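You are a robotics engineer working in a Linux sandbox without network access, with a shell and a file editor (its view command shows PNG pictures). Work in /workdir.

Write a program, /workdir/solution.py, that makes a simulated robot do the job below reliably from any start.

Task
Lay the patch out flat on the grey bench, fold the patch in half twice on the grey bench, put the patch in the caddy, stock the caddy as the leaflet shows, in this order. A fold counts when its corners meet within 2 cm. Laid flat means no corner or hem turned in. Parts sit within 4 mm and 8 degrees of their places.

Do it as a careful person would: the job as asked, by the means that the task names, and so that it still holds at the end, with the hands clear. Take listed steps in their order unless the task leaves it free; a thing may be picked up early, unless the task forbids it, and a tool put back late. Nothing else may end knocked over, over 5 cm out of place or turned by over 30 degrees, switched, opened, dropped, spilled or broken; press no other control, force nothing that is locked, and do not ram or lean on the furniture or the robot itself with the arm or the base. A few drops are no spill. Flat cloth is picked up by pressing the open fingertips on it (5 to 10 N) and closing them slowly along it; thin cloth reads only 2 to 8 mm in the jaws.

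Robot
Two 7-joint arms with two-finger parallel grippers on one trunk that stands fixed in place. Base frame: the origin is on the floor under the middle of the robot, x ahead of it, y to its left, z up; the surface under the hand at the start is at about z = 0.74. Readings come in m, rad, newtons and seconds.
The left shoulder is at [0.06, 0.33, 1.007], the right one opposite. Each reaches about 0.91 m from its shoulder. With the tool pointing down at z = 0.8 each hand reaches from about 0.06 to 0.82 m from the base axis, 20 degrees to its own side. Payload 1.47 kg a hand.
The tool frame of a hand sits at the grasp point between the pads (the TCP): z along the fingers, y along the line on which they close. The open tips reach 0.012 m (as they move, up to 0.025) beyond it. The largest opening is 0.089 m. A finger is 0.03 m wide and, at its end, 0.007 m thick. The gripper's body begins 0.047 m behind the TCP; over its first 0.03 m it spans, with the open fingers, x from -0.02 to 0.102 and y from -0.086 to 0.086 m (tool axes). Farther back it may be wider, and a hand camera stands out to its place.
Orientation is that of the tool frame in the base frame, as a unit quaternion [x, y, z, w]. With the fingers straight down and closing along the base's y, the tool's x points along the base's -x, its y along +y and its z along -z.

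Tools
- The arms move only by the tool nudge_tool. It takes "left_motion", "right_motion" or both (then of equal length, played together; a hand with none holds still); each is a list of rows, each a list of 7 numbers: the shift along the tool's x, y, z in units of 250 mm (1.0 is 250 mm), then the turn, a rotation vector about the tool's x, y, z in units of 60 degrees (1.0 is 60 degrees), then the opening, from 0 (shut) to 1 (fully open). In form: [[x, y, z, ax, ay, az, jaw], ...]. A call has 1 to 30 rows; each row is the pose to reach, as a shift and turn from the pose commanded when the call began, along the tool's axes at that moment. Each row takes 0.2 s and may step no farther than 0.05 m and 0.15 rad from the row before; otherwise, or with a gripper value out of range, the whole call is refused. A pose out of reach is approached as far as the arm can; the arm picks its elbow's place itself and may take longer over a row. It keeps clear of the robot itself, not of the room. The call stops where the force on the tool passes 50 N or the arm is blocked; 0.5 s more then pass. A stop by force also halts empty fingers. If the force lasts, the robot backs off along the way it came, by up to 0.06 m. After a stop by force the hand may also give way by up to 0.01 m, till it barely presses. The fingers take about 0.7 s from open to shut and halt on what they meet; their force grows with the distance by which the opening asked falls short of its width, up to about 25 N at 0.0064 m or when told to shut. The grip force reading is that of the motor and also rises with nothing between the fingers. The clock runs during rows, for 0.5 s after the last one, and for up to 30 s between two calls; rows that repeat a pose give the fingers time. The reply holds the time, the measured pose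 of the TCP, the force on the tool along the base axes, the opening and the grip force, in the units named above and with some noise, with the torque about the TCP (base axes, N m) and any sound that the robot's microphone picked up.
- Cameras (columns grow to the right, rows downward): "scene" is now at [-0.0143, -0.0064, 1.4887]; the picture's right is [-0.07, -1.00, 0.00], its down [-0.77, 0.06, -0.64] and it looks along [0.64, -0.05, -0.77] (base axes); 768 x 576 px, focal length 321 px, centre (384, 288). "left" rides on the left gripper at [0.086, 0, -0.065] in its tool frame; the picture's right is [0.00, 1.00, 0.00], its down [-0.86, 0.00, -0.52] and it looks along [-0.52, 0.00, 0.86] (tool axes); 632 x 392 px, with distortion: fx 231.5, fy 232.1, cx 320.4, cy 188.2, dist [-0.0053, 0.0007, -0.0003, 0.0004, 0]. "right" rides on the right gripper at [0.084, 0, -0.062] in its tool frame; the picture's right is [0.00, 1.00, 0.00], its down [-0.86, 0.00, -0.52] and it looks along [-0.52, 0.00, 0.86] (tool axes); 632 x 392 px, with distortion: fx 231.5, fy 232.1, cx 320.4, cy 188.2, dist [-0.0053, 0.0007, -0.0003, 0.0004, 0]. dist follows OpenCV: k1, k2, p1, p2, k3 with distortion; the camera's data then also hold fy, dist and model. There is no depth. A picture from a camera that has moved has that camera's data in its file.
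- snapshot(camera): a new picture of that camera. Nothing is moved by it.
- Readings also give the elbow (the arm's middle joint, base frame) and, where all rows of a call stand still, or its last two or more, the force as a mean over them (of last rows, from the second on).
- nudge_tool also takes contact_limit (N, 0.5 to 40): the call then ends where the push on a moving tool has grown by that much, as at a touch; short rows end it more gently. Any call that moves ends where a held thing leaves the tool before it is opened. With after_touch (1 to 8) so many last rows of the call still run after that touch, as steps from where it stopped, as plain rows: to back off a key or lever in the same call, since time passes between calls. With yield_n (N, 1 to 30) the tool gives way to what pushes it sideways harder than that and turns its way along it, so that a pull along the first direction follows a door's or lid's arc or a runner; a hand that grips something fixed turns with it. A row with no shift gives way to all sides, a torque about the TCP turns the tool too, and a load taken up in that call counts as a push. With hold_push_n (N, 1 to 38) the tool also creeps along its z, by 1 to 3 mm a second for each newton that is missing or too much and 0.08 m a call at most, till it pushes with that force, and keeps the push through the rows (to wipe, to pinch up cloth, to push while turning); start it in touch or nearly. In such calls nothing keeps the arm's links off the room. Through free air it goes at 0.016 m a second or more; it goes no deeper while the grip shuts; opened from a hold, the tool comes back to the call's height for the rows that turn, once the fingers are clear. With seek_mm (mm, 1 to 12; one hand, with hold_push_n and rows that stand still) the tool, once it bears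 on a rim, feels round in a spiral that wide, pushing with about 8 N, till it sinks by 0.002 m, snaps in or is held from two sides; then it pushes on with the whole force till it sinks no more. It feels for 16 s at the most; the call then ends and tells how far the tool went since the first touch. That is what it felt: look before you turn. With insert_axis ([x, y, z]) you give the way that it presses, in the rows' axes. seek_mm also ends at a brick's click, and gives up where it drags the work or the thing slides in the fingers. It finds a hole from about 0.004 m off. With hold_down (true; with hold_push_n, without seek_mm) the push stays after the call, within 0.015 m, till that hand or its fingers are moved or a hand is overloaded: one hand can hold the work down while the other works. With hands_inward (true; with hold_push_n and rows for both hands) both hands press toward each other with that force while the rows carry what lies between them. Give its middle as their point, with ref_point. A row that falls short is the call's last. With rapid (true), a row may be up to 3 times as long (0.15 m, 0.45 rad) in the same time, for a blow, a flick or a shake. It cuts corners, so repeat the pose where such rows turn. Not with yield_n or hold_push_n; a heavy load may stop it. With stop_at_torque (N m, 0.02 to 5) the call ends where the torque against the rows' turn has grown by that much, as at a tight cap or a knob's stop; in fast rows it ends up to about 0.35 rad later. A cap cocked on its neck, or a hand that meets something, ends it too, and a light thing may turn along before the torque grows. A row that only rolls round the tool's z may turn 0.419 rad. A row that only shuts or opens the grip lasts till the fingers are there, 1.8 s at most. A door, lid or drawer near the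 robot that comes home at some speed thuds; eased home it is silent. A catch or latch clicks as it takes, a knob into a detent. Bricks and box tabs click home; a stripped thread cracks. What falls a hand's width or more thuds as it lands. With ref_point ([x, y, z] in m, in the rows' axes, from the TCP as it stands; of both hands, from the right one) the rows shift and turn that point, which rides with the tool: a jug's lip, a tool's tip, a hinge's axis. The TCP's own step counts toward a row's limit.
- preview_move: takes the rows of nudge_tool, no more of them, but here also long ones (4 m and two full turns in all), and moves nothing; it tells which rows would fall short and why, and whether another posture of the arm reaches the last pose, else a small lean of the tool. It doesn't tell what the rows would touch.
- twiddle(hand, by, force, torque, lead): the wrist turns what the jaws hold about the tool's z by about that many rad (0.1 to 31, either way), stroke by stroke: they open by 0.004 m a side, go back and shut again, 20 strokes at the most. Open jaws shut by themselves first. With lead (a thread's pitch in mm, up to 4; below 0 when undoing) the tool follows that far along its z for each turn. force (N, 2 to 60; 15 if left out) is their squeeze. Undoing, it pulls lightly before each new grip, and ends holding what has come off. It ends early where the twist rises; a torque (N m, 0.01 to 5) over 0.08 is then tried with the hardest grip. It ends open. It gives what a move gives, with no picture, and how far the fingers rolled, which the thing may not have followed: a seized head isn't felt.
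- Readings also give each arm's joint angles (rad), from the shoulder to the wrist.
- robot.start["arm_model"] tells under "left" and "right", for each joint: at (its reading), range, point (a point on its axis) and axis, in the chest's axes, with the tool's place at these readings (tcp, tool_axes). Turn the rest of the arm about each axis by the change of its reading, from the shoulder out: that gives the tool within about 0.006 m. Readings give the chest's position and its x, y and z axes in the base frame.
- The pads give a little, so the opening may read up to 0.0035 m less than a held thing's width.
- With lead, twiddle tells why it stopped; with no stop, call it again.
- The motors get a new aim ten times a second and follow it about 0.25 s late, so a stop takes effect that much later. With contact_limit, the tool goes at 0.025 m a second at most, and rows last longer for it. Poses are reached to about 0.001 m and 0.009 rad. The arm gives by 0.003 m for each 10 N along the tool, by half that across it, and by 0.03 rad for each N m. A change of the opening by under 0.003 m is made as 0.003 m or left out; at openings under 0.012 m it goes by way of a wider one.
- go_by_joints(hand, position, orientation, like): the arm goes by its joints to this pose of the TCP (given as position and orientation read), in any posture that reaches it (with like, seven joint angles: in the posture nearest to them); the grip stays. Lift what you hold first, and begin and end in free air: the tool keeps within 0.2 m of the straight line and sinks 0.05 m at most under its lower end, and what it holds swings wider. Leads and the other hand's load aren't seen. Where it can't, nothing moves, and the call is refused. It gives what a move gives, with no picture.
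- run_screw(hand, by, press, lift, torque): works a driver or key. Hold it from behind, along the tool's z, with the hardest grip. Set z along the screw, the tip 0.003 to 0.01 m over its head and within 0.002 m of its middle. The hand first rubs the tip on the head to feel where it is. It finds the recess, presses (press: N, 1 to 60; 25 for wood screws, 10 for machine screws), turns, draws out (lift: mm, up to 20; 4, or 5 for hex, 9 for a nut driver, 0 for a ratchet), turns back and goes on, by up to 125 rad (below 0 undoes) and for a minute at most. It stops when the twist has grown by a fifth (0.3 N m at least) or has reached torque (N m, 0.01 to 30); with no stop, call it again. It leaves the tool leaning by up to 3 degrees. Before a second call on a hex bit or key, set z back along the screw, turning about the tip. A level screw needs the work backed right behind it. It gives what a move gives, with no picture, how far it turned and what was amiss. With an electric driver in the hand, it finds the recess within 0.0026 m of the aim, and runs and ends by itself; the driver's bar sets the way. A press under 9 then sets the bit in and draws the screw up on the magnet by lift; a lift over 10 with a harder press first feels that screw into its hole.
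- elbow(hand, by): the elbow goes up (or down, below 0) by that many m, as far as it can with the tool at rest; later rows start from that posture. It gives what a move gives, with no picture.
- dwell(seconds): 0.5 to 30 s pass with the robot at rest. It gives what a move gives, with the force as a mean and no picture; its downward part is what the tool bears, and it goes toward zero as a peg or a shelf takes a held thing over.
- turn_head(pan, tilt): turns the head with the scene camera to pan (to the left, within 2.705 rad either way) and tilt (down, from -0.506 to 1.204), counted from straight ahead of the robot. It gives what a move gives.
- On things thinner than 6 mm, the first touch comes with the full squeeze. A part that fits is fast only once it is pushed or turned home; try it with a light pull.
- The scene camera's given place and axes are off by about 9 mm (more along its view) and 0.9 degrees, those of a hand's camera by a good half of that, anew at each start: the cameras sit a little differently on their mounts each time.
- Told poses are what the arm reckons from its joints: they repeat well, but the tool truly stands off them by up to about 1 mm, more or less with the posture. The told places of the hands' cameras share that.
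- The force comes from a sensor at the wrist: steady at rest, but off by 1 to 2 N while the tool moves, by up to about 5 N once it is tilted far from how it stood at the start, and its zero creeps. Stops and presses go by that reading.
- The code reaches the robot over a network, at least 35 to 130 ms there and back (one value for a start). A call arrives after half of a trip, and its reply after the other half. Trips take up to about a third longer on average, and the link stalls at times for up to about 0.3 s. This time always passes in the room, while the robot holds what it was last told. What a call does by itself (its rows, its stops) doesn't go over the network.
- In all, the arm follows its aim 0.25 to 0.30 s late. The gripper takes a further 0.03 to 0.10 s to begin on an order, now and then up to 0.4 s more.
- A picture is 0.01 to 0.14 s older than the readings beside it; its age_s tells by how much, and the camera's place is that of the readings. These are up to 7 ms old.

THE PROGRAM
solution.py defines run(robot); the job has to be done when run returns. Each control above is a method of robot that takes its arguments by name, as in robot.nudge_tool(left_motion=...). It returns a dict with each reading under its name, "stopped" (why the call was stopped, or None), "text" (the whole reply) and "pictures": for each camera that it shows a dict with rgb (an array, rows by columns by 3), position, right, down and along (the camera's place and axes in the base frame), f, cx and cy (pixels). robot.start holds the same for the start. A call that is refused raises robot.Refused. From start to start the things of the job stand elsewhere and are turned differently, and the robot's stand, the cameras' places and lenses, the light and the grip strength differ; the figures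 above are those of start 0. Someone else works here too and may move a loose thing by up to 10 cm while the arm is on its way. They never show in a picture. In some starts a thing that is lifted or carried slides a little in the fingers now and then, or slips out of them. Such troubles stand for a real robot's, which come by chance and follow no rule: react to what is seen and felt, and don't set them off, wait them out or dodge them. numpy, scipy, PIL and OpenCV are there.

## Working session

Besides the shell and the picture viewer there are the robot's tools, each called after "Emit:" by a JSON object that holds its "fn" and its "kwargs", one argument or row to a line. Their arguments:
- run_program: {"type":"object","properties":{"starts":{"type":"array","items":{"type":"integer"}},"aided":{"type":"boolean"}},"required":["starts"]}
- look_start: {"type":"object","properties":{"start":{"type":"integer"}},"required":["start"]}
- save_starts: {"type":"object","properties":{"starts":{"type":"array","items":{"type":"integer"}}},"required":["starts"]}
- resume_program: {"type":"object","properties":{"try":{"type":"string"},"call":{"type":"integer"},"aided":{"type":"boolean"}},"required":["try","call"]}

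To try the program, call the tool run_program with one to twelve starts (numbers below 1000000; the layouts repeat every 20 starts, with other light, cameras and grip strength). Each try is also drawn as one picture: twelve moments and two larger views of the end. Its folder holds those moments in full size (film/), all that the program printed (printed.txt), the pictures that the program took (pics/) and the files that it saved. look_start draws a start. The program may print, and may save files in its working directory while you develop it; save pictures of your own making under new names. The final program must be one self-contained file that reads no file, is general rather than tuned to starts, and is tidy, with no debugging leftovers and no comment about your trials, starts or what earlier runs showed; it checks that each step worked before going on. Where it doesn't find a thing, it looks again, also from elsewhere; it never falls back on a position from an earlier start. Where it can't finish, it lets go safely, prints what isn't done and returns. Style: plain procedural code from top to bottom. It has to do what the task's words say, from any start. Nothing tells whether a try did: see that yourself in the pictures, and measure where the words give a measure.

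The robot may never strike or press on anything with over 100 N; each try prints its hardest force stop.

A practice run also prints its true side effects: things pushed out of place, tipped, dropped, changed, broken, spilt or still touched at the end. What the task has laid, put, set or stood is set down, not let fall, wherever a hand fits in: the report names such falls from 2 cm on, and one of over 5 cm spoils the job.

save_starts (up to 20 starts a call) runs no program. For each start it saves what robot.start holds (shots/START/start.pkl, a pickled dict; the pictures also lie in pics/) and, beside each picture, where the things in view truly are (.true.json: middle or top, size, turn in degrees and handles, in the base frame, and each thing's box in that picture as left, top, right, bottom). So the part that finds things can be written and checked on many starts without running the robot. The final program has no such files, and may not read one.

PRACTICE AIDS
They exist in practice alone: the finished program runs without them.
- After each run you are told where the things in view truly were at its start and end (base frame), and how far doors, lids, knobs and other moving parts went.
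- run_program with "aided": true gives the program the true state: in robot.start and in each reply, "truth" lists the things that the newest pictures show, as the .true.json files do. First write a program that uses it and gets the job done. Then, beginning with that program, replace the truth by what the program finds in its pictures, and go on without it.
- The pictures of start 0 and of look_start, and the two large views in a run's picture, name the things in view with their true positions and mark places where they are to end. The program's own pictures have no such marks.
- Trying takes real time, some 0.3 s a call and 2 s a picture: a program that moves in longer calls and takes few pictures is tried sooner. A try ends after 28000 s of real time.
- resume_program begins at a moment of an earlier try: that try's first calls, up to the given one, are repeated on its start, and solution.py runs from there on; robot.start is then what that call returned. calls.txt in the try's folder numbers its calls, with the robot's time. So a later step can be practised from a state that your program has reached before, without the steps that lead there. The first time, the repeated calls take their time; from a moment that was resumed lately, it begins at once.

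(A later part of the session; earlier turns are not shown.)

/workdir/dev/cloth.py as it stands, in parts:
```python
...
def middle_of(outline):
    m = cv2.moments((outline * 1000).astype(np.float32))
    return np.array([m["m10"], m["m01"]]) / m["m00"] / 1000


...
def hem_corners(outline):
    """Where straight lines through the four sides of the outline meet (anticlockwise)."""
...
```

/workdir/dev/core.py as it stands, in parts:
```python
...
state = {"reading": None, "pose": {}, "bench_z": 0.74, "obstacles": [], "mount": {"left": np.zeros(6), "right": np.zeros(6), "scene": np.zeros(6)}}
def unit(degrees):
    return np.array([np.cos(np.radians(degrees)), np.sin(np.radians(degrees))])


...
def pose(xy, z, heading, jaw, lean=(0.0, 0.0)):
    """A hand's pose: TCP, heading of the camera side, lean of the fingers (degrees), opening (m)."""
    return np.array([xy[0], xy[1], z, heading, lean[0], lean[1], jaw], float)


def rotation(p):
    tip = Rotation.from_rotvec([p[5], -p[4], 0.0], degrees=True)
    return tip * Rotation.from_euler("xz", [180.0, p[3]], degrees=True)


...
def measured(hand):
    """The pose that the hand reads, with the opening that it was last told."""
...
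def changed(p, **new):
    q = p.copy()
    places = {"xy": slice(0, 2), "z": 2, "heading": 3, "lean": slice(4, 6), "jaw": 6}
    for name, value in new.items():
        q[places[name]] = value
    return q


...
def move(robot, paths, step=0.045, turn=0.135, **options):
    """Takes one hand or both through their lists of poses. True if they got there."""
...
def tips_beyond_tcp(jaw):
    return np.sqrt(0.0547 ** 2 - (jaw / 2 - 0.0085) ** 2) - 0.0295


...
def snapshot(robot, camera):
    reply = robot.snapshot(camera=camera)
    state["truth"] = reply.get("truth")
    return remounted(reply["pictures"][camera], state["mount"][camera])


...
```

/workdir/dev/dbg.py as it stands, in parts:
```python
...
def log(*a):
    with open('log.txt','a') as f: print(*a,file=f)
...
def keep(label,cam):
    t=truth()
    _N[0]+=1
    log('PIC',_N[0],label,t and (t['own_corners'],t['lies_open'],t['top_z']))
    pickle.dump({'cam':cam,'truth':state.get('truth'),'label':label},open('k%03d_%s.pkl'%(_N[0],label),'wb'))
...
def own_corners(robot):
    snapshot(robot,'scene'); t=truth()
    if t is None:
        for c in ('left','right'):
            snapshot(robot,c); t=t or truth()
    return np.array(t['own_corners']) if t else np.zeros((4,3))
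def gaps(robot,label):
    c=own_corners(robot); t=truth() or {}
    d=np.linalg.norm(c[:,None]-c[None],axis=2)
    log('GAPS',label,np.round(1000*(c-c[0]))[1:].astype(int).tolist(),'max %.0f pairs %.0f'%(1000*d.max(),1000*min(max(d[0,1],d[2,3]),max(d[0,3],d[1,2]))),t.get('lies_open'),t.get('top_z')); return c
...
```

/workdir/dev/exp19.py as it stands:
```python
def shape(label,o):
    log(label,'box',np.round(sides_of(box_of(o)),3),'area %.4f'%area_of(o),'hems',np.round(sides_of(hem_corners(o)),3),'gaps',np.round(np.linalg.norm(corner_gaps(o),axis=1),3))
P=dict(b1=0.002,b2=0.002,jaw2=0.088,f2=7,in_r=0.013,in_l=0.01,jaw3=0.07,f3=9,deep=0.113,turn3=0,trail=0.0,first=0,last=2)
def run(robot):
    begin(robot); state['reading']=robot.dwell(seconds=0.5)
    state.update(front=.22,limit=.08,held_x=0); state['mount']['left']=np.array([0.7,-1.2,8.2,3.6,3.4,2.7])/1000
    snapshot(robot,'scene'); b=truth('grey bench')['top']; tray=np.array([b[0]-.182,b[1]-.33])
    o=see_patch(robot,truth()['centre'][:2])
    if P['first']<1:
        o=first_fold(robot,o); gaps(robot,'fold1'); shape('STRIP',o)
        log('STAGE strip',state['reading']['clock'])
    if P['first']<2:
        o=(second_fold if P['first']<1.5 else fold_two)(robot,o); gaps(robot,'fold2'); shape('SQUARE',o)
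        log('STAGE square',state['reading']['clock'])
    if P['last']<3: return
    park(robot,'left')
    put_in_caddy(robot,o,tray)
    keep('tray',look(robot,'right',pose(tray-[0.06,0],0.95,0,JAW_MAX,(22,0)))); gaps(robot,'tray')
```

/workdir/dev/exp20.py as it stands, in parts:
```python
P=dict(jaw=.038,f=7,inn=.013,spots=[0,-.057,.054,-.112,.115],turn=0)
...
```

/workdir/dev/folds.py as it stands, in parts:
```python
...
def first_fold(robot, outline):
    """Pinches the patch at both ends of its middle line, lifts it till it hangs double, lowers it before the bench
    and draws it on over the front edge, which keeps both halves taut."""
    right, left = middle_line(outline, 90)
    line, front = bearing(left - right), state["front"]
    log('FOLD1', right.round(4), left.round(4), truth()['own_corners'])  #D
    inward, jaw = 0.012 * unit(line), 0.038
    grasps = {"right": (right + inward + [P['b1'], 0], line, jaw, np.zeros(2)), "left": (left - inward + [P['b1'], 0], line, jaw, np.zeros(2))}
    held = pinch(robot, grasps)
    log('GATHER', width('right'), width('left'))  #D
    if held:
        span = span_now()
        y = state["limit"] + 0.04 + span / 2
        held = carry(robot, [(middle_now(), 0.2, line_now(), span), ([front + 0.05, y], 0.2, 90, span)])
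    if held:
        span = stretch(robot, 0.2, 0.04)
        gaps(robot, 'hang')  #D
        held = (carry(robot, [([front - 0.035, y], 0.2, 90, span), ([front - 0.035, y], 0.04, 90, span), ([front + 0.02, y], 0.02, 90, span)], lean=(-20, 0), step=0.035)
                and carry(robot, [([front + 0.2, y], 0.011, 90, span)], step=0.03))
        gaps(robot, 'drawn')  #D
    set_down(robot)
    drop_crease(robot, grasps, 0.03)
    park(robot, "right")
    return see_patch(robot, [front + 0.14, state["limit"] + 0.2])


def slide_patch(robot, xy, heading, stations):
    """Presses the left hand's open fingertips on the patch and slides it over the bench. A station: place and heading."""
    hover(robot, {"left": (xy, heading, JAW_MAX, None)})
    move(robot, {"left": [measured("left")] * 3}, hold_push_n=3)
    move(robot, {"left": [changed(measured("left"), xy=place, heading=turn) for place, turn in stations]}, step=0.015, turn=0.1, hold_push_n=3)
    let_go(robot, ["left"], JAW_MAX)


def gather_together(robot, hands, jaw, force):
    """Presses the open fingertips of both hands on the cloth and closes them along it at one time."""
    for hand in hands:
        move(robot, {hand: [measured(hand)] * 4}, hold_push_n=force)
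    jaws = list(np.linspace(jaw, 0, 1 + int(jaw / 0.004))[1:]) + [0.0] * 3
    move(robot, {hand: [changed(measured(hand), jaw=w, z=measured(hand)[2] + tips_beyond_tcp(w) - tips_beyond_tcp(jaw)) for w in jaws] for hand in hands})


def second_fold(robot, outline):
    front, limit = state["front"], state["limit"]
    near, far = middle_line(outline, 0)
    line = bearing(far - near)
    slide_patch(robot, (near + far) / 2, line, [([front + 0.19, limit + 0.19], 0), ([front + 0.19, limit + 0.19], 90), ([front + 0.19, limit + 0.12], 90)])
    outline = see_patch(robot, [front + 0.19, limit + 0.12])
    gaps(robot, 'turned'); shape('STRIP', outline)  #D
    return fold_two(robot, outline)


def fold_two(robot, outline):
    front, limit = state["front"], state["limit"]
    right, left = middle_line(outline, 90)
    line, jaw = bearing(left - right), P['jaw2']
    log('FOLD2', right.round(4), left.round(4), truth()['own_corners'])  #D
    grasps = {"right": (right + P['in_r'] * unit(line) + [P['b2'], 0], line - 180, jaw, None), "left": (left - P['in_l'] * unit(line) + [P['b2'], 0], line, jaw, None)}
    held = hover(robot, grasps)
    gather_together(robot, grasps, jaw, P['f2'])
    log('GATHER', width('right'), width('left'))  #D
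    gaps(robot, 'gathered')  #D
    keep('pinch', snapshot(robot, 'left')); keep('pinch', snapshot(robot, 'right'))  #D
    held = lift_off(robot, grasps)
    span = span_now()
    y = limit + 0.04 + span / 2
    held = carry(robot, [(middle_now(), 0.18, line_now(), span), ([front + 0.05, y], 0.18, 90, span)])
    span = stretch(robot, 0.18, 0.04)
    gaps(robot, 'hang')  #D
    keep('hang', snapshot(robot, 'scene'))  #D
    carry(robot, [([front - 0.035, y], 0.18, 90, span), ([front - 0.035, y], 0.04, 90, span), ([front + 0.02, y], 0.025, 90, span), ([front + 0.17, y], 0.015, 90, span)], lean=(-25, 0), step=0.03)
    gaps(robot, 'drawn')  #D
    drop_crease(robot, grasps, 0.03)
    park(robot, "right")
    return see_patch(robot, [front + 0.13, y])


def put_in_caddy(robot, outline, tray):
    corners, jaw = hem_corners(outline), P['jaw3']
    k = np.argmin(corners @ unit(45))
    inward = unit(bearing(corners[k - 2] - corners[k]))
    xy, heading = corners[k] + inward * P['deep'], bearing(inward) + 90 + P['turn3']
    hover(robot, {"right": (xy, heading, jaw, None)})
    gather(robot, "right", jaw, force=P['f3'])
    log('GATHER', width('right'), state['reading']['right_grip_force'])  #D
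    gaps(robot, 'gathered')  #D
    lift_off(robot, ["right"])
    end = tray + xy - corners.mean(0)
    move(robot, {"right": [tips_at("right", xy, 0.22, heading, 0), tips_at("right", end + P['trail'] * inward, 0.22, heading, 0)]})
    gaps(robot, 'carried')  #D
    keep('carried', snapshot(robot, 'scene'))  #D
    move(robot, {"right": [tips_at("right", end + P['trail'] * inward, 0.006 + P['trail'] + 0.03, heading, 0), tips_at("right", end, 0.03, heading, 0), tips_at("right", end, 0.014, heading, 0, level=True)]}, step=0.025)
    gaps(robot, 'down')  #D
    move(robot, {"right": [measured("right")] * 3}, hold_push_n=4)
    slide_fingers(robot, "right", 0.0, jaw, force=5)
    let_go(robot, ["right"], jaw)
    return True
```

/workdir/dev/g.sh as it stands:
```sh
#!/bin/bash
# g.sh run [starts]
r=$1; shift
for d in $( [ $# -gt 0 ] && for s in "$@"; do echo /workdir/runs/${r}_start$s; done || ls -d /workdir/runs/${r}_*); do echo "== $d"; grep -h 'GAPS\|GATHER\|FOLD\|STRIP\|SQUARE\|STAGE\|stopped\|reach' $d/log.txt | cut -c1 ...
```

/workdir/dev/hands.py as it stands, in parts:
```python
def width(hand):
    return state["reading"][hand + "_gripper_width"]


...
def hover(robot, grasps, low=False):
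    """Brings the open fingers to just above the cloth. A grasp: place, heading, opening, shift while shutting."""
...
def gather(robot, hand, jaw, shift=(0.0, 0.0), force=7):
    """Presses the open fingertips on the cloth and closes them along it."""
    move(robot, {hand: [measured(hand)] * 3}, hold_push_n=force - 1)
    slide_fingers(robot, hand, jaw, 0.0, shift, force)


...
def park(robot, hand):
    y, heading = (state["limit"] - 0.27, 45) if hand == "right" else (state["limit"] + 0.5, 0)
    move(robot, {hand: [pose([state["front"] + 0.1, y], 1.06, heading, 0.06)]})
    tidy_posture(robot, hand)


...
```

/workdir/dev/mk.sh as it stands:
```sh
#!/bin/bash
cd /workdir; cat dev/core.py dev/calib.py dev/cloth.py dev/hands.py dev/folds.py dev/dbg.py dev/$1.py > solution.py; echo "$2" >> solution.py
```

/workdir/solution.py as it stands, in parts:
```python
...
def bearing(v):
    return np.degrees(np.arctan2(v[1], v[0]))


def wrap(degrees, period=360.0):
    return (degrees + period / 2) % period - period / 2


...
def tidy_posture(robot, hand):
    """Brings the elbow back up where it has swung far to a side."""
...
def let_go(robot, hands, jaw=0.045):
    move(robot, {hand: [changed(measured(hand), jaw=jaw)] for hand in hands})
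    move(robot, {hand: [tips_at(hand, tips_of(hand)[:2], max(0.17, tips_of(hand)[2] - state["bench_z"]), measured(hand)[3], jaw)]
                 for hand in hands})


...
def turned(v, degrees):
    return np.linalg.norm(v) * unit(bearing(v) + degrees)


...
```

View /tmp/m.png

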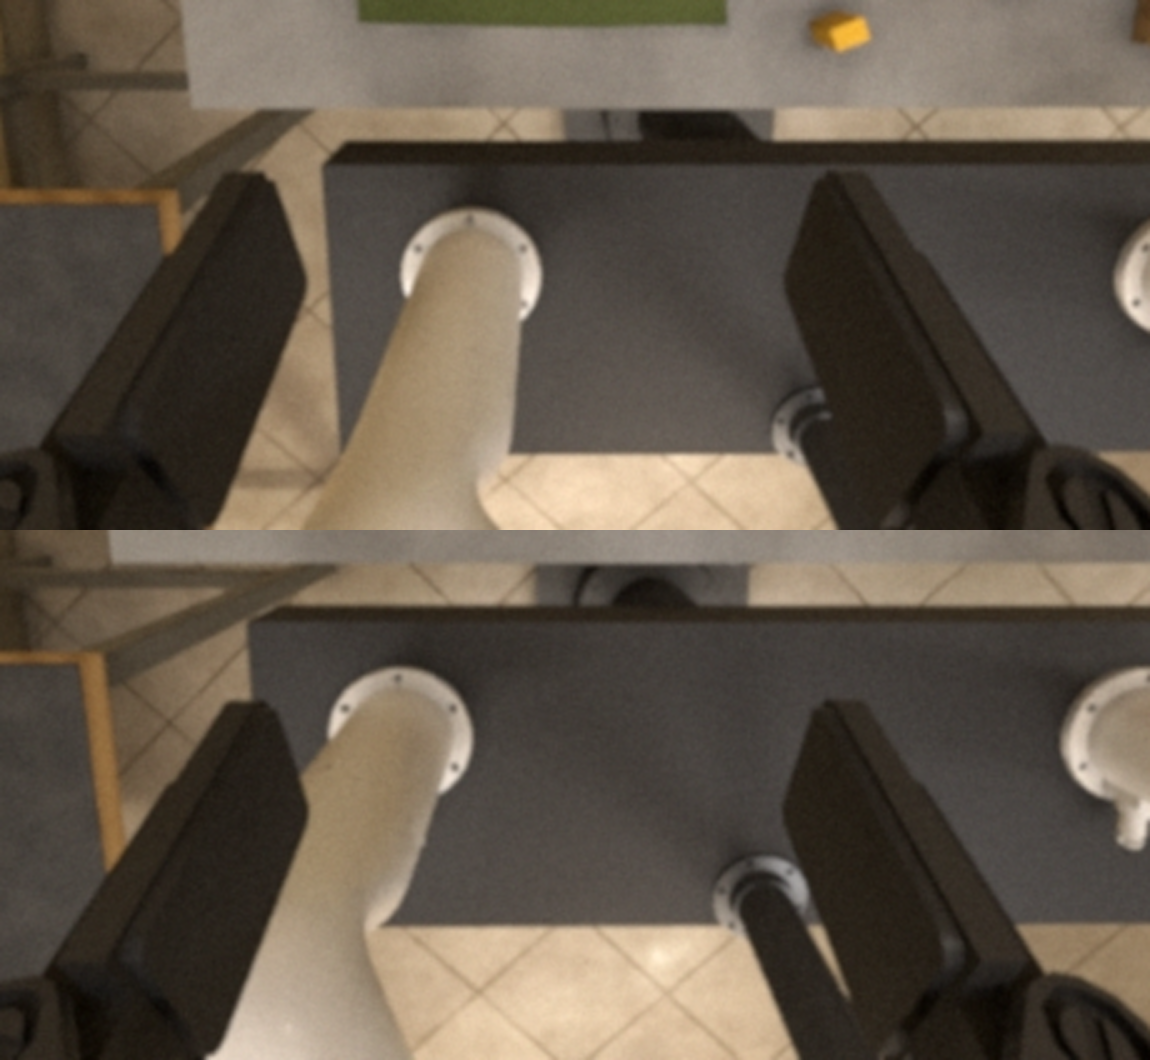

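View /workdir/runs/032_start7/film.png

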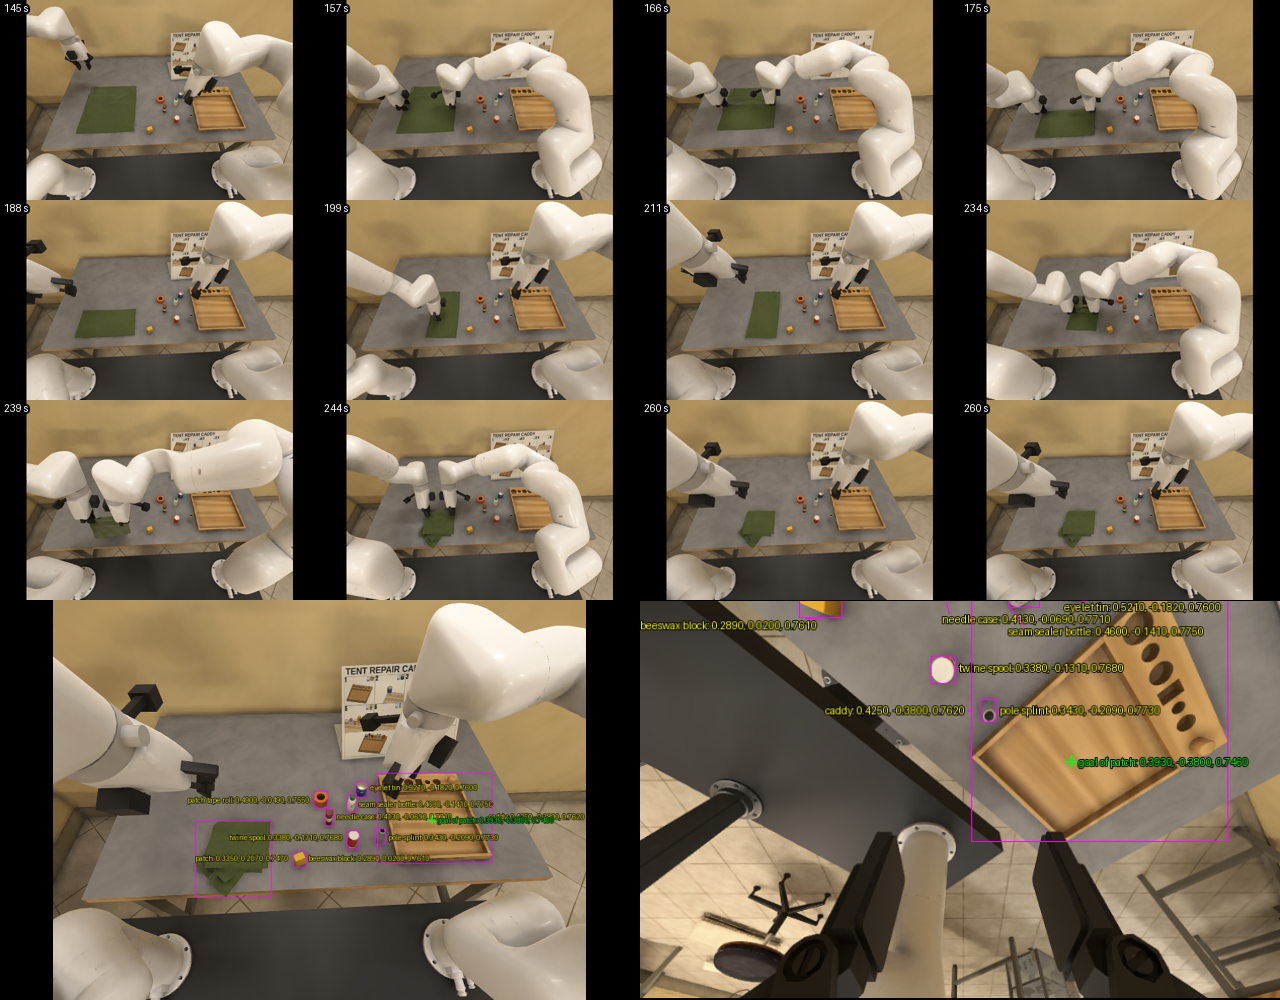

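```bash
cd /workdir
python3 - <<'E'
s=open('/workdir/dev/folds.py').read()
a=s.index("    held = hover(robot, grasps)\n    gather_together"); b=s.index("    log('GATHER', width('right'), width('left'))  #D\n    gaps(robot, 'gathered')")
s=s[:a]+'''    held = hover(robot, grasps)
    gather(robot, "right", jaw)
    p, wide = measured("right"), P['wide']
    log('GATHER first', width('right'))  #D
    move(robot, {"right": [changed(p, z=p[2] + 0.007, jaw=0.02), changed(p, z=p[2] + 0.005, jaw=wide), changed(p, z=p[2] + 0.004, jaw=wide)]})
    gather(robot, "left", jaw)
    gather(robot, "right", wide)
'''+s[b:]
a=s.index('def put_in_caddy')
s=s[:a]+'''def scoop_pose(tip, height, way, lean, jaw):
    """The right hand's pose, leaning that way, with the lower finger's tip at this place and height over the bench."""
    p = pose(tip, state["bench_z"] + height, way + 90, jaw, lean * unit(way))
    _, y, z = rotation(p).as_matrix().T
    p[:3] += np.sign(y[2]) * y * jaw / 2 - tips_beyond_tcp(jaw) * z
    return p


def put_in_caddy(robot, outline, tray):
    front, corners, h = state["front"], hem_corners(outline), P['h']
    corner = corners[np.argmin(corners @ unit(45))]
    middle = middle_of(outline)
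    slide_patch(robot, middle, 0, [(middle + [front - h - corner[0], 0], 0)])
    park(robot, "left")
    c = own_corners(robot); gaps(robot, 'slid'); log('GAPS true', c.tolist())
    corner, way, lean, jaw = np.array([front - h, c[:, 1].mean()]), 45, P['lean'], 0.06
    u = unit(way)
    back = np.tan(np.radians(lean))
    move(robot, {"right": [scoop_pose(corner - 0.008 * u - 0.1 * back * u, 0.16, way, lean, jaw), scoop_pose(corner - 0.008 * u - 0.04 * back * u, 0.04, way, lean, jaw)]})
    keep('above', snapshot(robot, 'right'))  #D
    move(robot, {"right": [scoop_pose(corner - 0.008 * u + P['dip'] * back * u, -P['dip'], way, lean, jaw)]}, step=0.015, contact_limit=6)
    keep('dipped', snapshot(robot, 'right'))  #D
    tip = corner + P['deep'] * u
    move(robot, {"right": [scoop_pose(tip, -P['dip'] + 0.004, way, lean, jaw), scoop_pose(tip, 0.002, way, lean, 0.045)]}, step=0.01, contact_limit=6)
    keep('raised', snapshot(robot, 'right')); gaps(robot, 'raised')  #D
    move(robot, {"right": [scoop_pose(tip, 0.004, way, lean, w) for w in (0.036, 0.027, 0.018, 0.009, 0, 0, 0)]})
    log('GATHER', width('right'), state['reading']['right_grip_force'])  #D
    keep('shut', snapshot(robot, 'right')); gaps(robot, 'shut')  #D
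    end, floor = tray - 0.117 * u + P['deep'] * u, 0.006
    move(robot, {"right": [scoop_pose(tip + 0.02 * u, 0.08, way, 20, 0), scoop_pose(tip + 0.1 * u, 0.2, way, 0, 0), scoop_pose(tip + 0.1 * u, 0.33, way, 0, 0),
                           scoop_pose(end + 0.19 * u, 0.33, way, 0, 0)]})
    gaps(robot, 'carried'); keep('carried', snapshot(robot, 'scene'))  #D
    move(robot, {"right": [scoop_pose(end + ahead * u, floor + height, way, tilt, 0) for ahead, height, tilt in
                           ((0.19, 0.215, 0), (0.16, 0.17, 0), (0.09, 0.1, 10), (0.02, 0.035, 30), (0.0, 0.014, 35))]}, step=0.03)
    gaps(robot, 'down'); keep('down', snapshot(robot, 'right'))  #D
    move(robot, {"right": [scoop_pose(end, floor + 0.014, way, 35, 0.02), scoop_pose(end - 0.012 * u, floor + 0.016, way, 35, 0.02), scoop_pose(end - 0.035 * u, floor + 0.04, way, 30, 0.02),
                           scoop_pose(end - 0.03 * u, 0.17, way, 0, 0.02)]}, step=0.02)
    return True
'''
open('/workdir/dev/folds.py','w').write(s)
E
dev/mk.sh exp19 "P.update(jaw2=.038,wide=.05,in_r=.016,in_l=.012,first=1.5,last=3,h=.034,lean=38,dip=.022,deep=.027)"; python3 -c "import solution"
```

```text
(no output)
```

Emit:
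{"fn": "resume_program", "kwargs": {
  "try": "runs/032_start7",
  "call": 112,
  "aided": true
}}

```text
start 7: the program ran to its end; ended at 306 s after 62 calls; force stops 0; side effects: none; picture: runs/038_start7/film.png
truly, at the start (base frame, m): patch middle [0.401, 0.213, 0.762], its own corners [[0.393, 0.223, 0.741], [0.321, 0.15, 0.772], [0.363, 0.206, 0.804], [0.527, 0.302, 0.742]], 23% lying open; grey bench top [0.575, -0.05, 0.74], turned -90.0 degrees; caddy top [0.393, -0.38, 0.746], turned -90.0 degrees; eyelet tin middle [0.521, -0.182, 0.76], turned 57.0 degrees; needle case middle [0.413, -0.069, 0.771], turned -149.0 degrees; twine spool middle [0.338, -0.131, 0.768], turned 158.0 degrees; beeswax block middle [0.289, 0.02, 0.761], turned 22.0 degrees; pole splint middle [0.343, -0.209, 0.773], turned -75.0 degrees; seam sealer bottle middle [0.46, -0.141, 0.775], turned 117.0 degrees; patch tape roll middle [0.49, -0.049, 0.755], turned -45.0 degrees; caddy middle [0.425, -0.38, 0.762], turned -90.0 degrees; leaflet middle [0.778, -0.34, 0.873], turned -86.0 degrees
truly, at the end (base frame, m): patch middle [0.371, -0.391, 0.753], its own corners [[0.32, -0.465, 0.747], [0.321, -0.461, 0.747], [0.306, -0.468, 0.754], [0.307, -0.463, 0.747]], 25% lying open; grey bench top [0.575, -0.05, 0.74], turned -90.0 degrees; caddy top [0.393, -0.38, 0.746], turned -90.0 degrees; eyelet tin middle [0.521, -0.182, 0.76], turned 57.0 degrees; needle case middle [0.413, -0.069, 0.771], turned -149.0 degrees; twine spool middle [0.338, -0.131, 0.768], turned 158.0 degrees; beeswax block middle [0.289, 0.02, 0.761], turned 22.0 degrees; pole splint middle [0.343, -0.209, 0.773], turned -75.0 degrees; seam sealer bottle middle [0.46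, -0.141, 0.775], turned 117.0 degrees; patch tape roll middle [0.49, -0.049, 0.755], turned -45.0 degrees; caddy middle [0.425, -0.38, 0.762], turned -90.0 degrees
```

```bash
cd /workdir; dev/g.sh 038; python3 dev/km.py /tmp/m.png 4 0.8 crop=130,0,510,392 $(ls runs/038_*/k*.pkl | tail -12)
```

```text
== /workdir/runs/038_start7
FOLD2 [0.408  0.0859] [0.4181 0.2475] [[0.57, 0.081, 0.742], [0.569, 0.083, 0.745], [0.252, 0.094, 0.742], [0.253, 0.096, 0.741]]
GATHER first 0.0061
GATHER 0.0056 0.0035
GAPS gathered [[-1, 1, 3], [-260, 13, 0], [-259, 15, -1]] max 260 pairs 3 0.44 0.768
 236.4 (  175) stopped in row 2 (right hand): the force on the tool changed by as much as was asked; the commanded pose now lies on the row's line, as far along as the tool got l [0.276, 0.255, 0.9461
GAPS hang [[2, 1, 1], [-18, -2, 1], [-17, 1, 1]] max 20 pairs 3 0.05 0.945
GAPS drawn [[3, 2, -1], [0, -1, 4], [-1, 2, 2]] max 7 pairs 4 0.24 0.779
GAPS fold2 [[3, 2, -1], [0, -1, 4], [-1, 2, 2]] max 7 pairs 4 0.26 0.753
SQUARE box [0.168 0.161 0.168 0.161] area 0.0259 hems [0.166 0.158 0.164 0.157] gaps [0.004 0.006 0.005 0.007]
STAGE square 256.9
 270.9 (  353)  l [0.2628, 0.1787, 0.7563] [0.0, 0.0, 0.0] F[1.3, 0.2, 4.3] w0.0872 g1.8 q[-0.1, -0.3, 1.0, 3.0, 0.6, 0.4, 0.2] left hand out of reach, approached as far as the arm can: row 6 (row 6: 
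GAPS slid [[3, 1, 0], [-1, -1, 4], [-2, 1, 2]] max 6 pairs 3 0.25 0.753
GAPS true [[0.198, 0.089, 0.731], [0.201, 0.09, 0.731], [0.197, 0.088, 0.735], [0.196, 0.09, 0.733]]
 283.4 (  385)  r [0.1843, 0.0871, 0.7825] [135.0, 27.0, 27.0] F[0.3, 0.1, -0.2] w0.0611 g0.0 q[-0.5, -0.6, 2.0, 2.8, -0.2, -0.4, -0.5] right hand out of reach, approached as far as the arm can: row 4
 286.4 (  396) stopped in row 6 (right hand): the force on the tool changed by as much as was asked; the commanded pose now lies on the row's line, as far along as the tool got r [0.2096, 0.1157, 0.75
GAPS raised [[0, -2, 3], [-4, 2, 4], [-3, 4, 2]] max 7 pairs 4 0.24 0.754
GATHER 0.0064 21.1
GAPS shut [[2, -1, 0], [-7, 2, 4], [-6, 6, 0]] max 11 pairs 6 0.23 0.767
GAPS carried [[2, -1, 0], [-4, 5, 6], [-6, 6, 1]] max 11 pairs 5 0.1 1.093
GAPS down [[2, -1, 0], [-6, 2, 5], [-6, 5, 1]] max 10 pairs 5 0.23 0.781
GAPS tray [[1, 4, 0], [-14, -3, 7], [-13, 2, 0]] max 18 pairs 9 0.25 0.771
```

View /tmp/m.png

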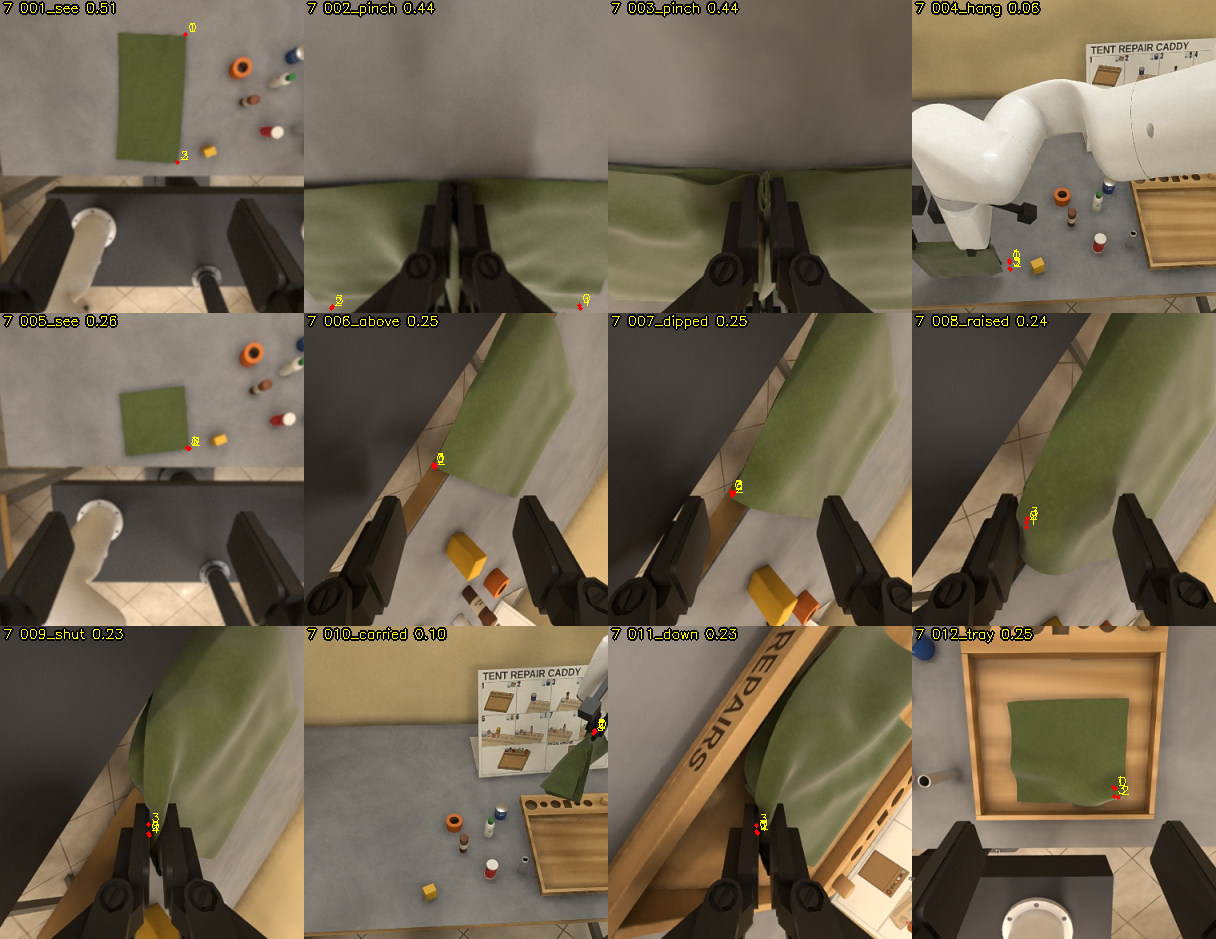

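```bash
cd /workdir; cp dev/folds.py dev/folds_038.py; sed -n '/STAGE square/,$p' runs/038_start7/log.txt | cut -c1-520; python3 dev/km.py /tmp/m.png 3 2.2 crop=200,130,400,320 $(ls runs/038_*/k*.pkl | tail -7 | grep -v carried); sed -n 128,175p runs/038_start7/calls.txt | tr '\n' ';'
```

```text
STAGE square 256.9
 260.0 (  312)  l [0.3194, 0.58, 1.0594] [-0.0, -0.0, -0.0] F[0.1, 0.0, 0.2] w0.06 g0.0 q[0.8, -1.0, -0.9, 2.1, -0.8, 1.8, -0.0]
 262.5 (  317)  l [0.3202, 0.5801, 1.0596] [-0.0, -0.0, 0.0] F[0.3, 0.2, -0.3] w0.06 g0.1 q[-0.7, -0.4, -0.0, 2.2, -0.0, 1.4, -0.8]
 265.9 (  324)  l [0.3347, 0.1785, 0.8339] [0.0, 0.0, -0.0] F[0.0, 0.2, 0.1] w0.0864 g0.1 q[-0.4, -0.5, 1.0, 2.7, 0.6, 0.8, 0.1]
 267.3 (  329)  l [0.3333, 0.1795, 0.76] [-0.0, 0.0, 0.0] F[0.3, 0.3, 0.0] w0.0864 g0.2 q[-0.8, -0.1, 1.4, 2.8, 0.3, 0.4, 0.3]
 268.6 (  338)  l [0.3336, 0.1794, 0.7569] [-0.0, 0.0, -0.0] F[0.4, 0.6, 1.4] w0.0867 g0.1 q[-0.9, -0.1, 1.4, 2.8, 0.2, 0.3, 0.4]
 270.9 (  353)  l [0.2628, 0.1787, 0.7563] [0.0, 0.0, 0.0] F[1.3, 0.2, 4.3] w0.0872 g1.8 q[-0.1, -0.3, 1.0, 3.0, 0.6, 0.4, 0.2] left hand out of reach, approached as far as the arm can: row 6 (row 6: the arm would meet the robot's body; short by 0.008 m and 0.0 rad)
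 271.7 (  358)  l [0.2628, 0.1787, 0.7564] [0.0, 0.0, -0.0] F[1.0, 0.0, 3.9] w0.0872 g1.6 q[-0.1, -0.3, 1.0, 3.0, 0.6, 0.4, 0.2]
 273.2 (  366)  l [0.263, 0.1787, 0.9235] [0.0, -3.0, 2.0] F[0.5, 0.2, -0.1] w0.0864 g0.1 q[-0.0, -0.8, 0.6, 2.7, 0.4, 1.3, 0.2]
 275.8 (  372)  l [0.3215, 0.5793, 1.063] [-0.0, -0.0, 0.0] F[0.5, -0.2, 0.3] w0.0605 g0.0 q[-0.4, -0.4, -0.3, 2.2, -0.1, 1.4, -0.6]
GAPS slid [[3, 1, 0], [-1, -1, 4], [-2, 1, 2]] max 6 pairs 3 0.25 0.753
GAPS true [[0.198, 0.089, 0.731], [0.201, 0.09, 0.731], [0.197, 0.088, 0.735], [0.196, 0.09, 0.733]]
 280.8 (  380)  r [0.1653, 0.0689, 0.8146] [135.0, 27.0, 27.0] F[0.0, 0.4, 0.4] w0.0611 g0.0 q[-0.2, -0.5, 1.7, 2.9, -0.1, -0.2, -0.6]
PIC 6 above ([[0.198, 0.089, 0.731], [0.201, 0.09, 0.731], [0.197, 0.088, 0.735], [0.196, 0.09, 0.733]], 0.25, 0.753)
 283.4 (  385)  r [0.1843, 0.0871, 0.7825] [135.0, 27.0, 27.0] F[0.3, 0.1, -0.2] w0.0611 g0.0 q[-0.5, -0.6, 2.0, 2.8, -0.2, -0.4, -0.5] right hand out of reach, approached as far as the arm can: row 4 (row 4: the arm would meet the robot's body; short by 0.012 m and 0.0 rad)
PIC 7 dipped ([[0.198, 0.089, 0.731], [0.201, 0.09, 0.731], [0.197, 0.088, 0.735], [0.196, 0.09, 0.733]], 0.25, 0.753)
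 286.4 (  396) stopped in row 6 (right hand): the force on the tool changed by as much as was asked; the commanded pose now lies on the row's line, as far along as the tool got r [0.2096, 0.1157, 0.7587] [135.0, 26.0, 27.0] F[-4.2, -1.0, 2.6] w0.0528 g1.1 q[-0.8, -0.7, 2.1, 2.6, -0.2, -0.4, -0.5] stopped in row 6 (right hand): the force on the tool changed by as much as was asked; the commanded pose now lies on the row's line, as far along as the tool got
PIC 8 raised ([[0.214, 0.101, 0.725], [0.214, 0.099, 0.728], [0.21, 0.103, 0.729], [0.211, 0.105, 0.727]], 0.24, 0.755)
GAPS raised [[0, -2, 3], [-4, 2, 4], [-3, 4, 2]] max 7 pairs 4 0.24 0.754
 288.6 (  411)  r [0.1978, 0.0991, 0.7659] [135.0, 28.0, 27.0] F[1.2, 1.3, 7.2] w0.0064 g21.1 q[-0.7, -0.7, 2.1, 2.7, -0.2, -0.4, -0.5]
GATHER 0.0064 21.1
PIC 9 shut ([[0.219, 0.098, 0.744], [0.221, 0.097, 0.744], [0.212, 0.1, 0.748], [0.213, 0.104, 0.744]], 0.23, 0.767)
GAPS shut [[2, -1, 0], [-7, 2, 4], [-6, 6, 0]] max 11 pairs 6 0.23 0.767
 293.9 (  457)  r [0.466, -0.3068, 1.094] [135.0, 0.0, -1.0] F[0.2, 0.4, -0.4] w0.0056 g18.7 q[-1.6, 0.7, 2.1, 1.9, -0.6, 1.6, -1.8]
GAPS carried [[2, -1, 0], [-4, 5, 6], [-6, 6, 1]] max 11 pairs 5 0.1 1.093
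PIC 10 carried ([[0.475, -0.32, 1.068], [0.477, -0.321, 1.068], [0.471, -0.315, 1.074], [0.469, -0.314, 1.069]], 0.1, 1.093)
 297.9 (  488)  r [0.3172, -0.4525, 0.7809] [135.0, 24.0, 25.0] F[0.3, 0.8, 1.2] w0.0056 g18.4 q[-2.7, 1.4, 1.4, 2.8, -1.2, 0.9, -2.5]
GAPS down [[2, -1, 0], [-6, 2, 5], [-6, 5, 1]] max 10 pairs 5 0.23 0.781
PIC 11 down ([[0.336, -0.454, 0.758], [0.338, -0.455, 0.758], [0.33, -0.452, 0.763], [0.33, -0.449, 0.759]], 0.23, 0.781)
 301.0 (  503)  r [0.3156, -0.4582, 0.9353] [135.0, -0.0, 0.0] F[0.5, 0.1, -0.1] w0.0195 g0.0 q[-2.5, 1.1, 2.2, 2.6, -0.8, 1.4, -2.1]
 306.2 (  513)  r [0.3328, -0.3804, 0.9496] [-0.0, 22.0, -0.0] F[0.5, -0.1, 0.3] w0.0888 g0.0 q[-2.7, 1.3, 2.5, 2.9, -0.8, 1.1, 0.4]
PIC 12 tray ([[0.32, -0.465, 0.747], [0.321, -0.461, 0.747], [0.306, -0.468, 0.754], [0.307, -0.463, 0.747]], 0.25, 0.771)
GAPS tray [[1, 4, 0], [-14, -3, 7], [-13, 2, 0]] max 18 pairs 9 0.25 0.771
128 232.0 s snapshot;129 232.9 s nudge_tool;130 235.3 s nudge_tool;131 236.4 s nudge_tool;132 236.5 s snapshot;133 236.6 s snapshot;134 241.7 s nudge_tool;135 241.8 s snapshot;136 242.8 s nudge_tool;137 244.7 s nudge_tool;138 246.4 s nudge_tool;139 248.0 s nudge_tool;140 252.8 s nudge_tool;141 256.9 s nudge_tool;142 256.9 s snapshot;143 257.2 s snapshot;144 260.0 s nudge_tool;145 262.5 s go_by_joints;146 265.9 s nudge_tool;147 267.3 s nudge_tool;148 268.6 s nudge_tool;149 270.9 s nudge_tool;150 271.7 s nudge_tool;151 273.2 s nudge_tool;152 275.8 s nudge_tool;153 275.9 s snapshot;154 276.0 s snapshot;155 280.8 s nudge_tool;156 280.9 s snapshot;157 283.4 s nudge_tool;158 283.5 s snapshot;159 286.4 s nudge_tool;160 286.5 s snapshot;161 286.6 s snapshot;162 288.6 s nudge_tool;163 288.7 s snapshot;164 288.8 s snapshot;165 293.9 s nudge_tool;166 293.9 s snapshot;167 294.1 s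 snapshot;168 297.9 s nudge_tool;169 298.0 s snapshot;170 298.1 s snapshot;171 301.0 s nudge_tool;172 306.2 s nudge_tool;173 306.3 s snapshot;174 306.4 s snapshot;
```

View /tmp/m.png

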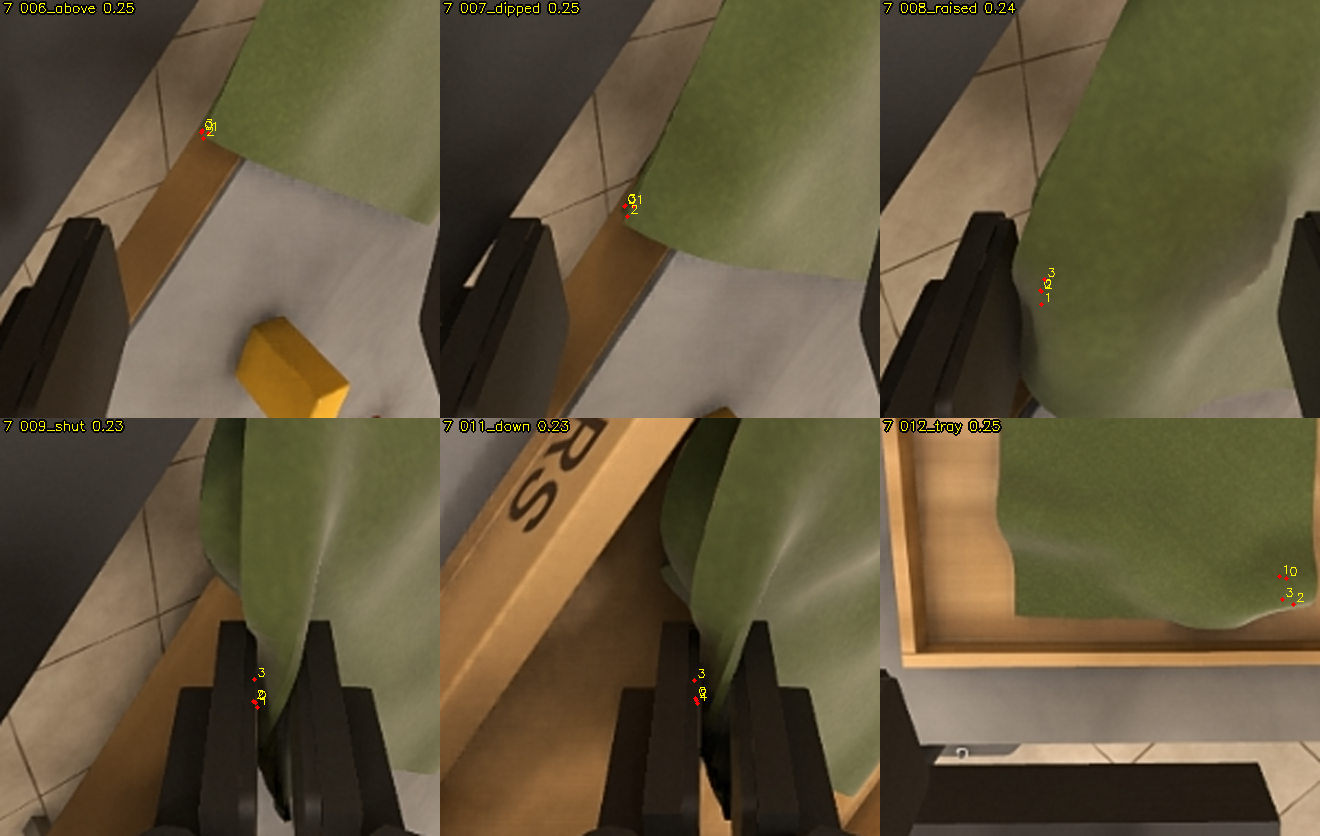

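```bash
cd /workdir; python3 - <<'E'
s=open('/workdir/dev/folds.py').read()
a=s.index('def slide_patch'); b=s.index('def gather_together')
s=s[:a]+'''def slide_patch(robot, hand, xy, heading, stations):
    """Presses a hand's open fingertips on the patch and slides it over the bench. A station: place and heading."""
    jaw = 0.08
    hover(robot, {hand: (xy, heading, jaw, None)})
    move(robot, {hand: [measured(hand)] * 4}, hold_push_n=3)
    start = measured(hand)
    move(robot, {hand: [changed(start, xy=start[:2] + place - xy, heading=turn) for place, turn in stations]}, step=0.015, turn=0.1, hold_push_n=3)
    let_go(robot, [hand], jaw)


'''+s[b:]
s=s.replace('slide_patch(robot, (near + far) / 2, line,','slide_patch(robot, "left", (near + far) / 2, line,')
a=s.index('def scoop_pose')
s=s[:a]+'''def scoop_pose(tip, height, lean, jaw):
    """The right hand's pose, pointing down and to the left, with the lower finger's tip at this place and height."""
    p = pose(tip, state["bench_z"] + height, 0, jaw, (0, lean))
    _, y, z = rotation(p).as_matrix().T
    p[:3] -= y * jaw / 2 + tips_beyond_tcp(jaw) * z
    return p


def put_in_caddy(robot, outline, tray):
    front, corners, h = state["front"], hem_corners(outline), P['h']
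    k = np.argmin(corners @ unit(45))
    middle, turn = corners.mean(0), wrap(bearing(corners[k - 1] - corners[k]) - 90, 90)
    corner = np.array([front - h, state["limit"] + 0.06])
    park(robot, "left")
    slide_patch(robot, "right", middle, turn, [(corner + turned(middle - corners[k], -turn), 0)])
    c = own_corners(robot); gaps(robot, 'slid'); log('GAPS true', c.tolist(), corner)  #D
    x, y, lean, jaw, dip = front - 0.023, corner[1], P['lean'], 0.066, P['dip']
    move(robot, {"right": [scoop_pose([x, y - 0.06], 0.15, lean, jaw), scoop_pose([x, y - 0.04], 0.02, lean, jaw)]})
    keep('above', snapshot(robot, 'right'))  #D
    move(robot, {"right": [scoop_pose([x, y - 0.005], -dip, lean, jaw), scoop_pose([x, y + P['deep']], -dip, lean, jaw)]}, step=0.015, contact_limit=6)
    keep('dipped', snapshot(robot, 'right'))  #D
    tip = np.array([x, y + P['deep'] + 0.003])
    move(robot, {"right": [scoop_pose(tip, 0.004, lean, 0.045)]}, step=0.008)
    keep('raised', snapshot(robot, 'right')); gaps(robot, 'raised')  #D
    move(robot, {"right": [scoop_pose(tip, 0.006, lean, w) for w in (0.036, 0.027, 0.018, 0.009, 0, 0, 0)]})
    log('GATHER', width('right'), state['reading']['right_grip_force'])  #D
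    keep('shut', snapshot(robot, 'right')); gaps(robot, 'shut')  #D
    u, floor = unit(45), 0.006
    end = tray + [-0.08, -0.07] + tip - corner
    move(robot, {"right": [scoop_pose(tip + 0.03 * u, 0.08, 25, 0), scoop_pose(tip + 0.1 * u, 0.2, 0, 0), scoop_pose(tip + 0.1 * u, 0.33, 0, 0),
                           scoop_pose(end + 0.19 * u, 0.33, 0, 0)]})
    tidy_posture(robot, "right")
    gaps(robot, 'carried'); keep('carried', snapshot(robot, 'scene'))  #D
    move(robot, {"right": [scoop_pose(end + ahead * u, floor + height, tilt, 0) for ahead, height, tilt in
                           ((0.19, 0.215, 0), (0.16, 0.17, 0), (0.09, 0.1, 10), (0.02, 0.035, 25), (0.0, 0.014, 28))]}, step=0.03)
    gaps(robot, 'down'); keep('down', snapshot(robot, 'right'))  #D
    move(robot, {"right": [scoop_pose(end, floor + 0.014, 28, 0.02), scoop_pose(end - [0, 0.015], floor + 0.018, 25, 0.02), scoop_pose(end - [0, 0.035], floor + 0.04, 20, 0.02),
                           scoop_pose(end - [0, 0.035], 0.17, 0, 0.02)]}, step=0.02)
    return True
'''
open('/workdir/dev/folds.py','w').write(s)
E
sed -i "s/    park(robot,'left')//" dev/exp19.py
dev/mk.sh exp19 "P.update(first=2,last=3,h=.034,lean=45,dip=.033,deep=.018)"; python3 -c "
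from solution import *
p=scoop_pose([.2,.1],0,45,.06); print(p, rotation(p).as_matrix().T)"
```

```text
[ 0.2         0.10650714  0.77591927  0.          0.         45.
  0.06      ] [[ 1.          0.          0.        ]
 [ 0.         -0.70710678 -0.70710678]
 [ 0.          0.70710678 -0.70710678]]
```

Emit:
{"fn": "resume_program", "kwargs": {
  "try": "runs/038_start7",
  "call": 143,
  "aided": true
}}

```text
start 7: the program ran to its end; ended at 302 s after 34 calls; force stops 0; side effects: none; picture: runs/039_start7/film.png
truly, at the start (base frame, m): patch middle [0.401, 0.213, 0.762], its own corners [[0.393, 0.223, 0.741], [0.321, 0.15, 0.772], [0.363, 0.206, 0.804], [0.527, 0.302, 0.742]], 23% lying open; grey bench top [0.575, -0.05, 0.74], turned -90.0 degrees; caddy top [0.393, -0.38, 0.746], turned -90.0 degrees; eyelet tin middle [0.521, -0.182, 0.76], turned 57.0 degrees; needle case middle [0.413, -0.069, 0.771], turned -149.0 degrees; twine spool middle [0.338, -0.131, 0.768], turned 158.0 degrees; beeswax block middle [0.289, 0.02, 0.761], turned 22.0 degrees; pole splint middle [0.343, -0.209, 0.773], turned -75.0 degrees; seam sealer bottle middle [0.46, -0.141, 0.775], turned 117.0 degrees; patch tape roll middle [0.49, -0.049, 0.755], turned -45.0 degrees; caddy middle [0.425, -0.38, 0.762], turned -90.0 degrees; leaflet middle [0.778, -0.34, 0.873], turned -86.0 degrees
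truly, at the end (base frame, m): patch middle [0.386, -0.371, 0.753], its own corners [[0.313, -0.45, 0.748], [0.313, -0.447, 0.747], [0.314, -0.453, 0.751], [0.311, -0.45, 0.75]], 25% lying open; grey bench top [0.575, -0.05, 0.74], turned -90.0 degrees; caddy top [0.393, -0.38, 0.746], turned -90.0 degrees; eyelet tin middle [0.521, -0.182, 0.76], turned 57.0 degrees; needle case middle [0.413, -0.069, 0.771], turned -149.0 degrees; twine spool middle [0.338, -0.131, 0.768], turned 158.0 degrees; beeswax block middle [0.289, 0.02, 0.761], turned 22.0 degrees; pole splint middle [0.343, -0.209, 0.773], turned -75.0 degrees; seam sealer bottle middle [0.46, -0.141, 0.775], turned 117.0 degrees; patch tape roll middle [0.49, -0.049, 0.755], turned -45.0 degrees; caddy middle [0.425, -0.38, 0.762], turned -90.0 degrees
```

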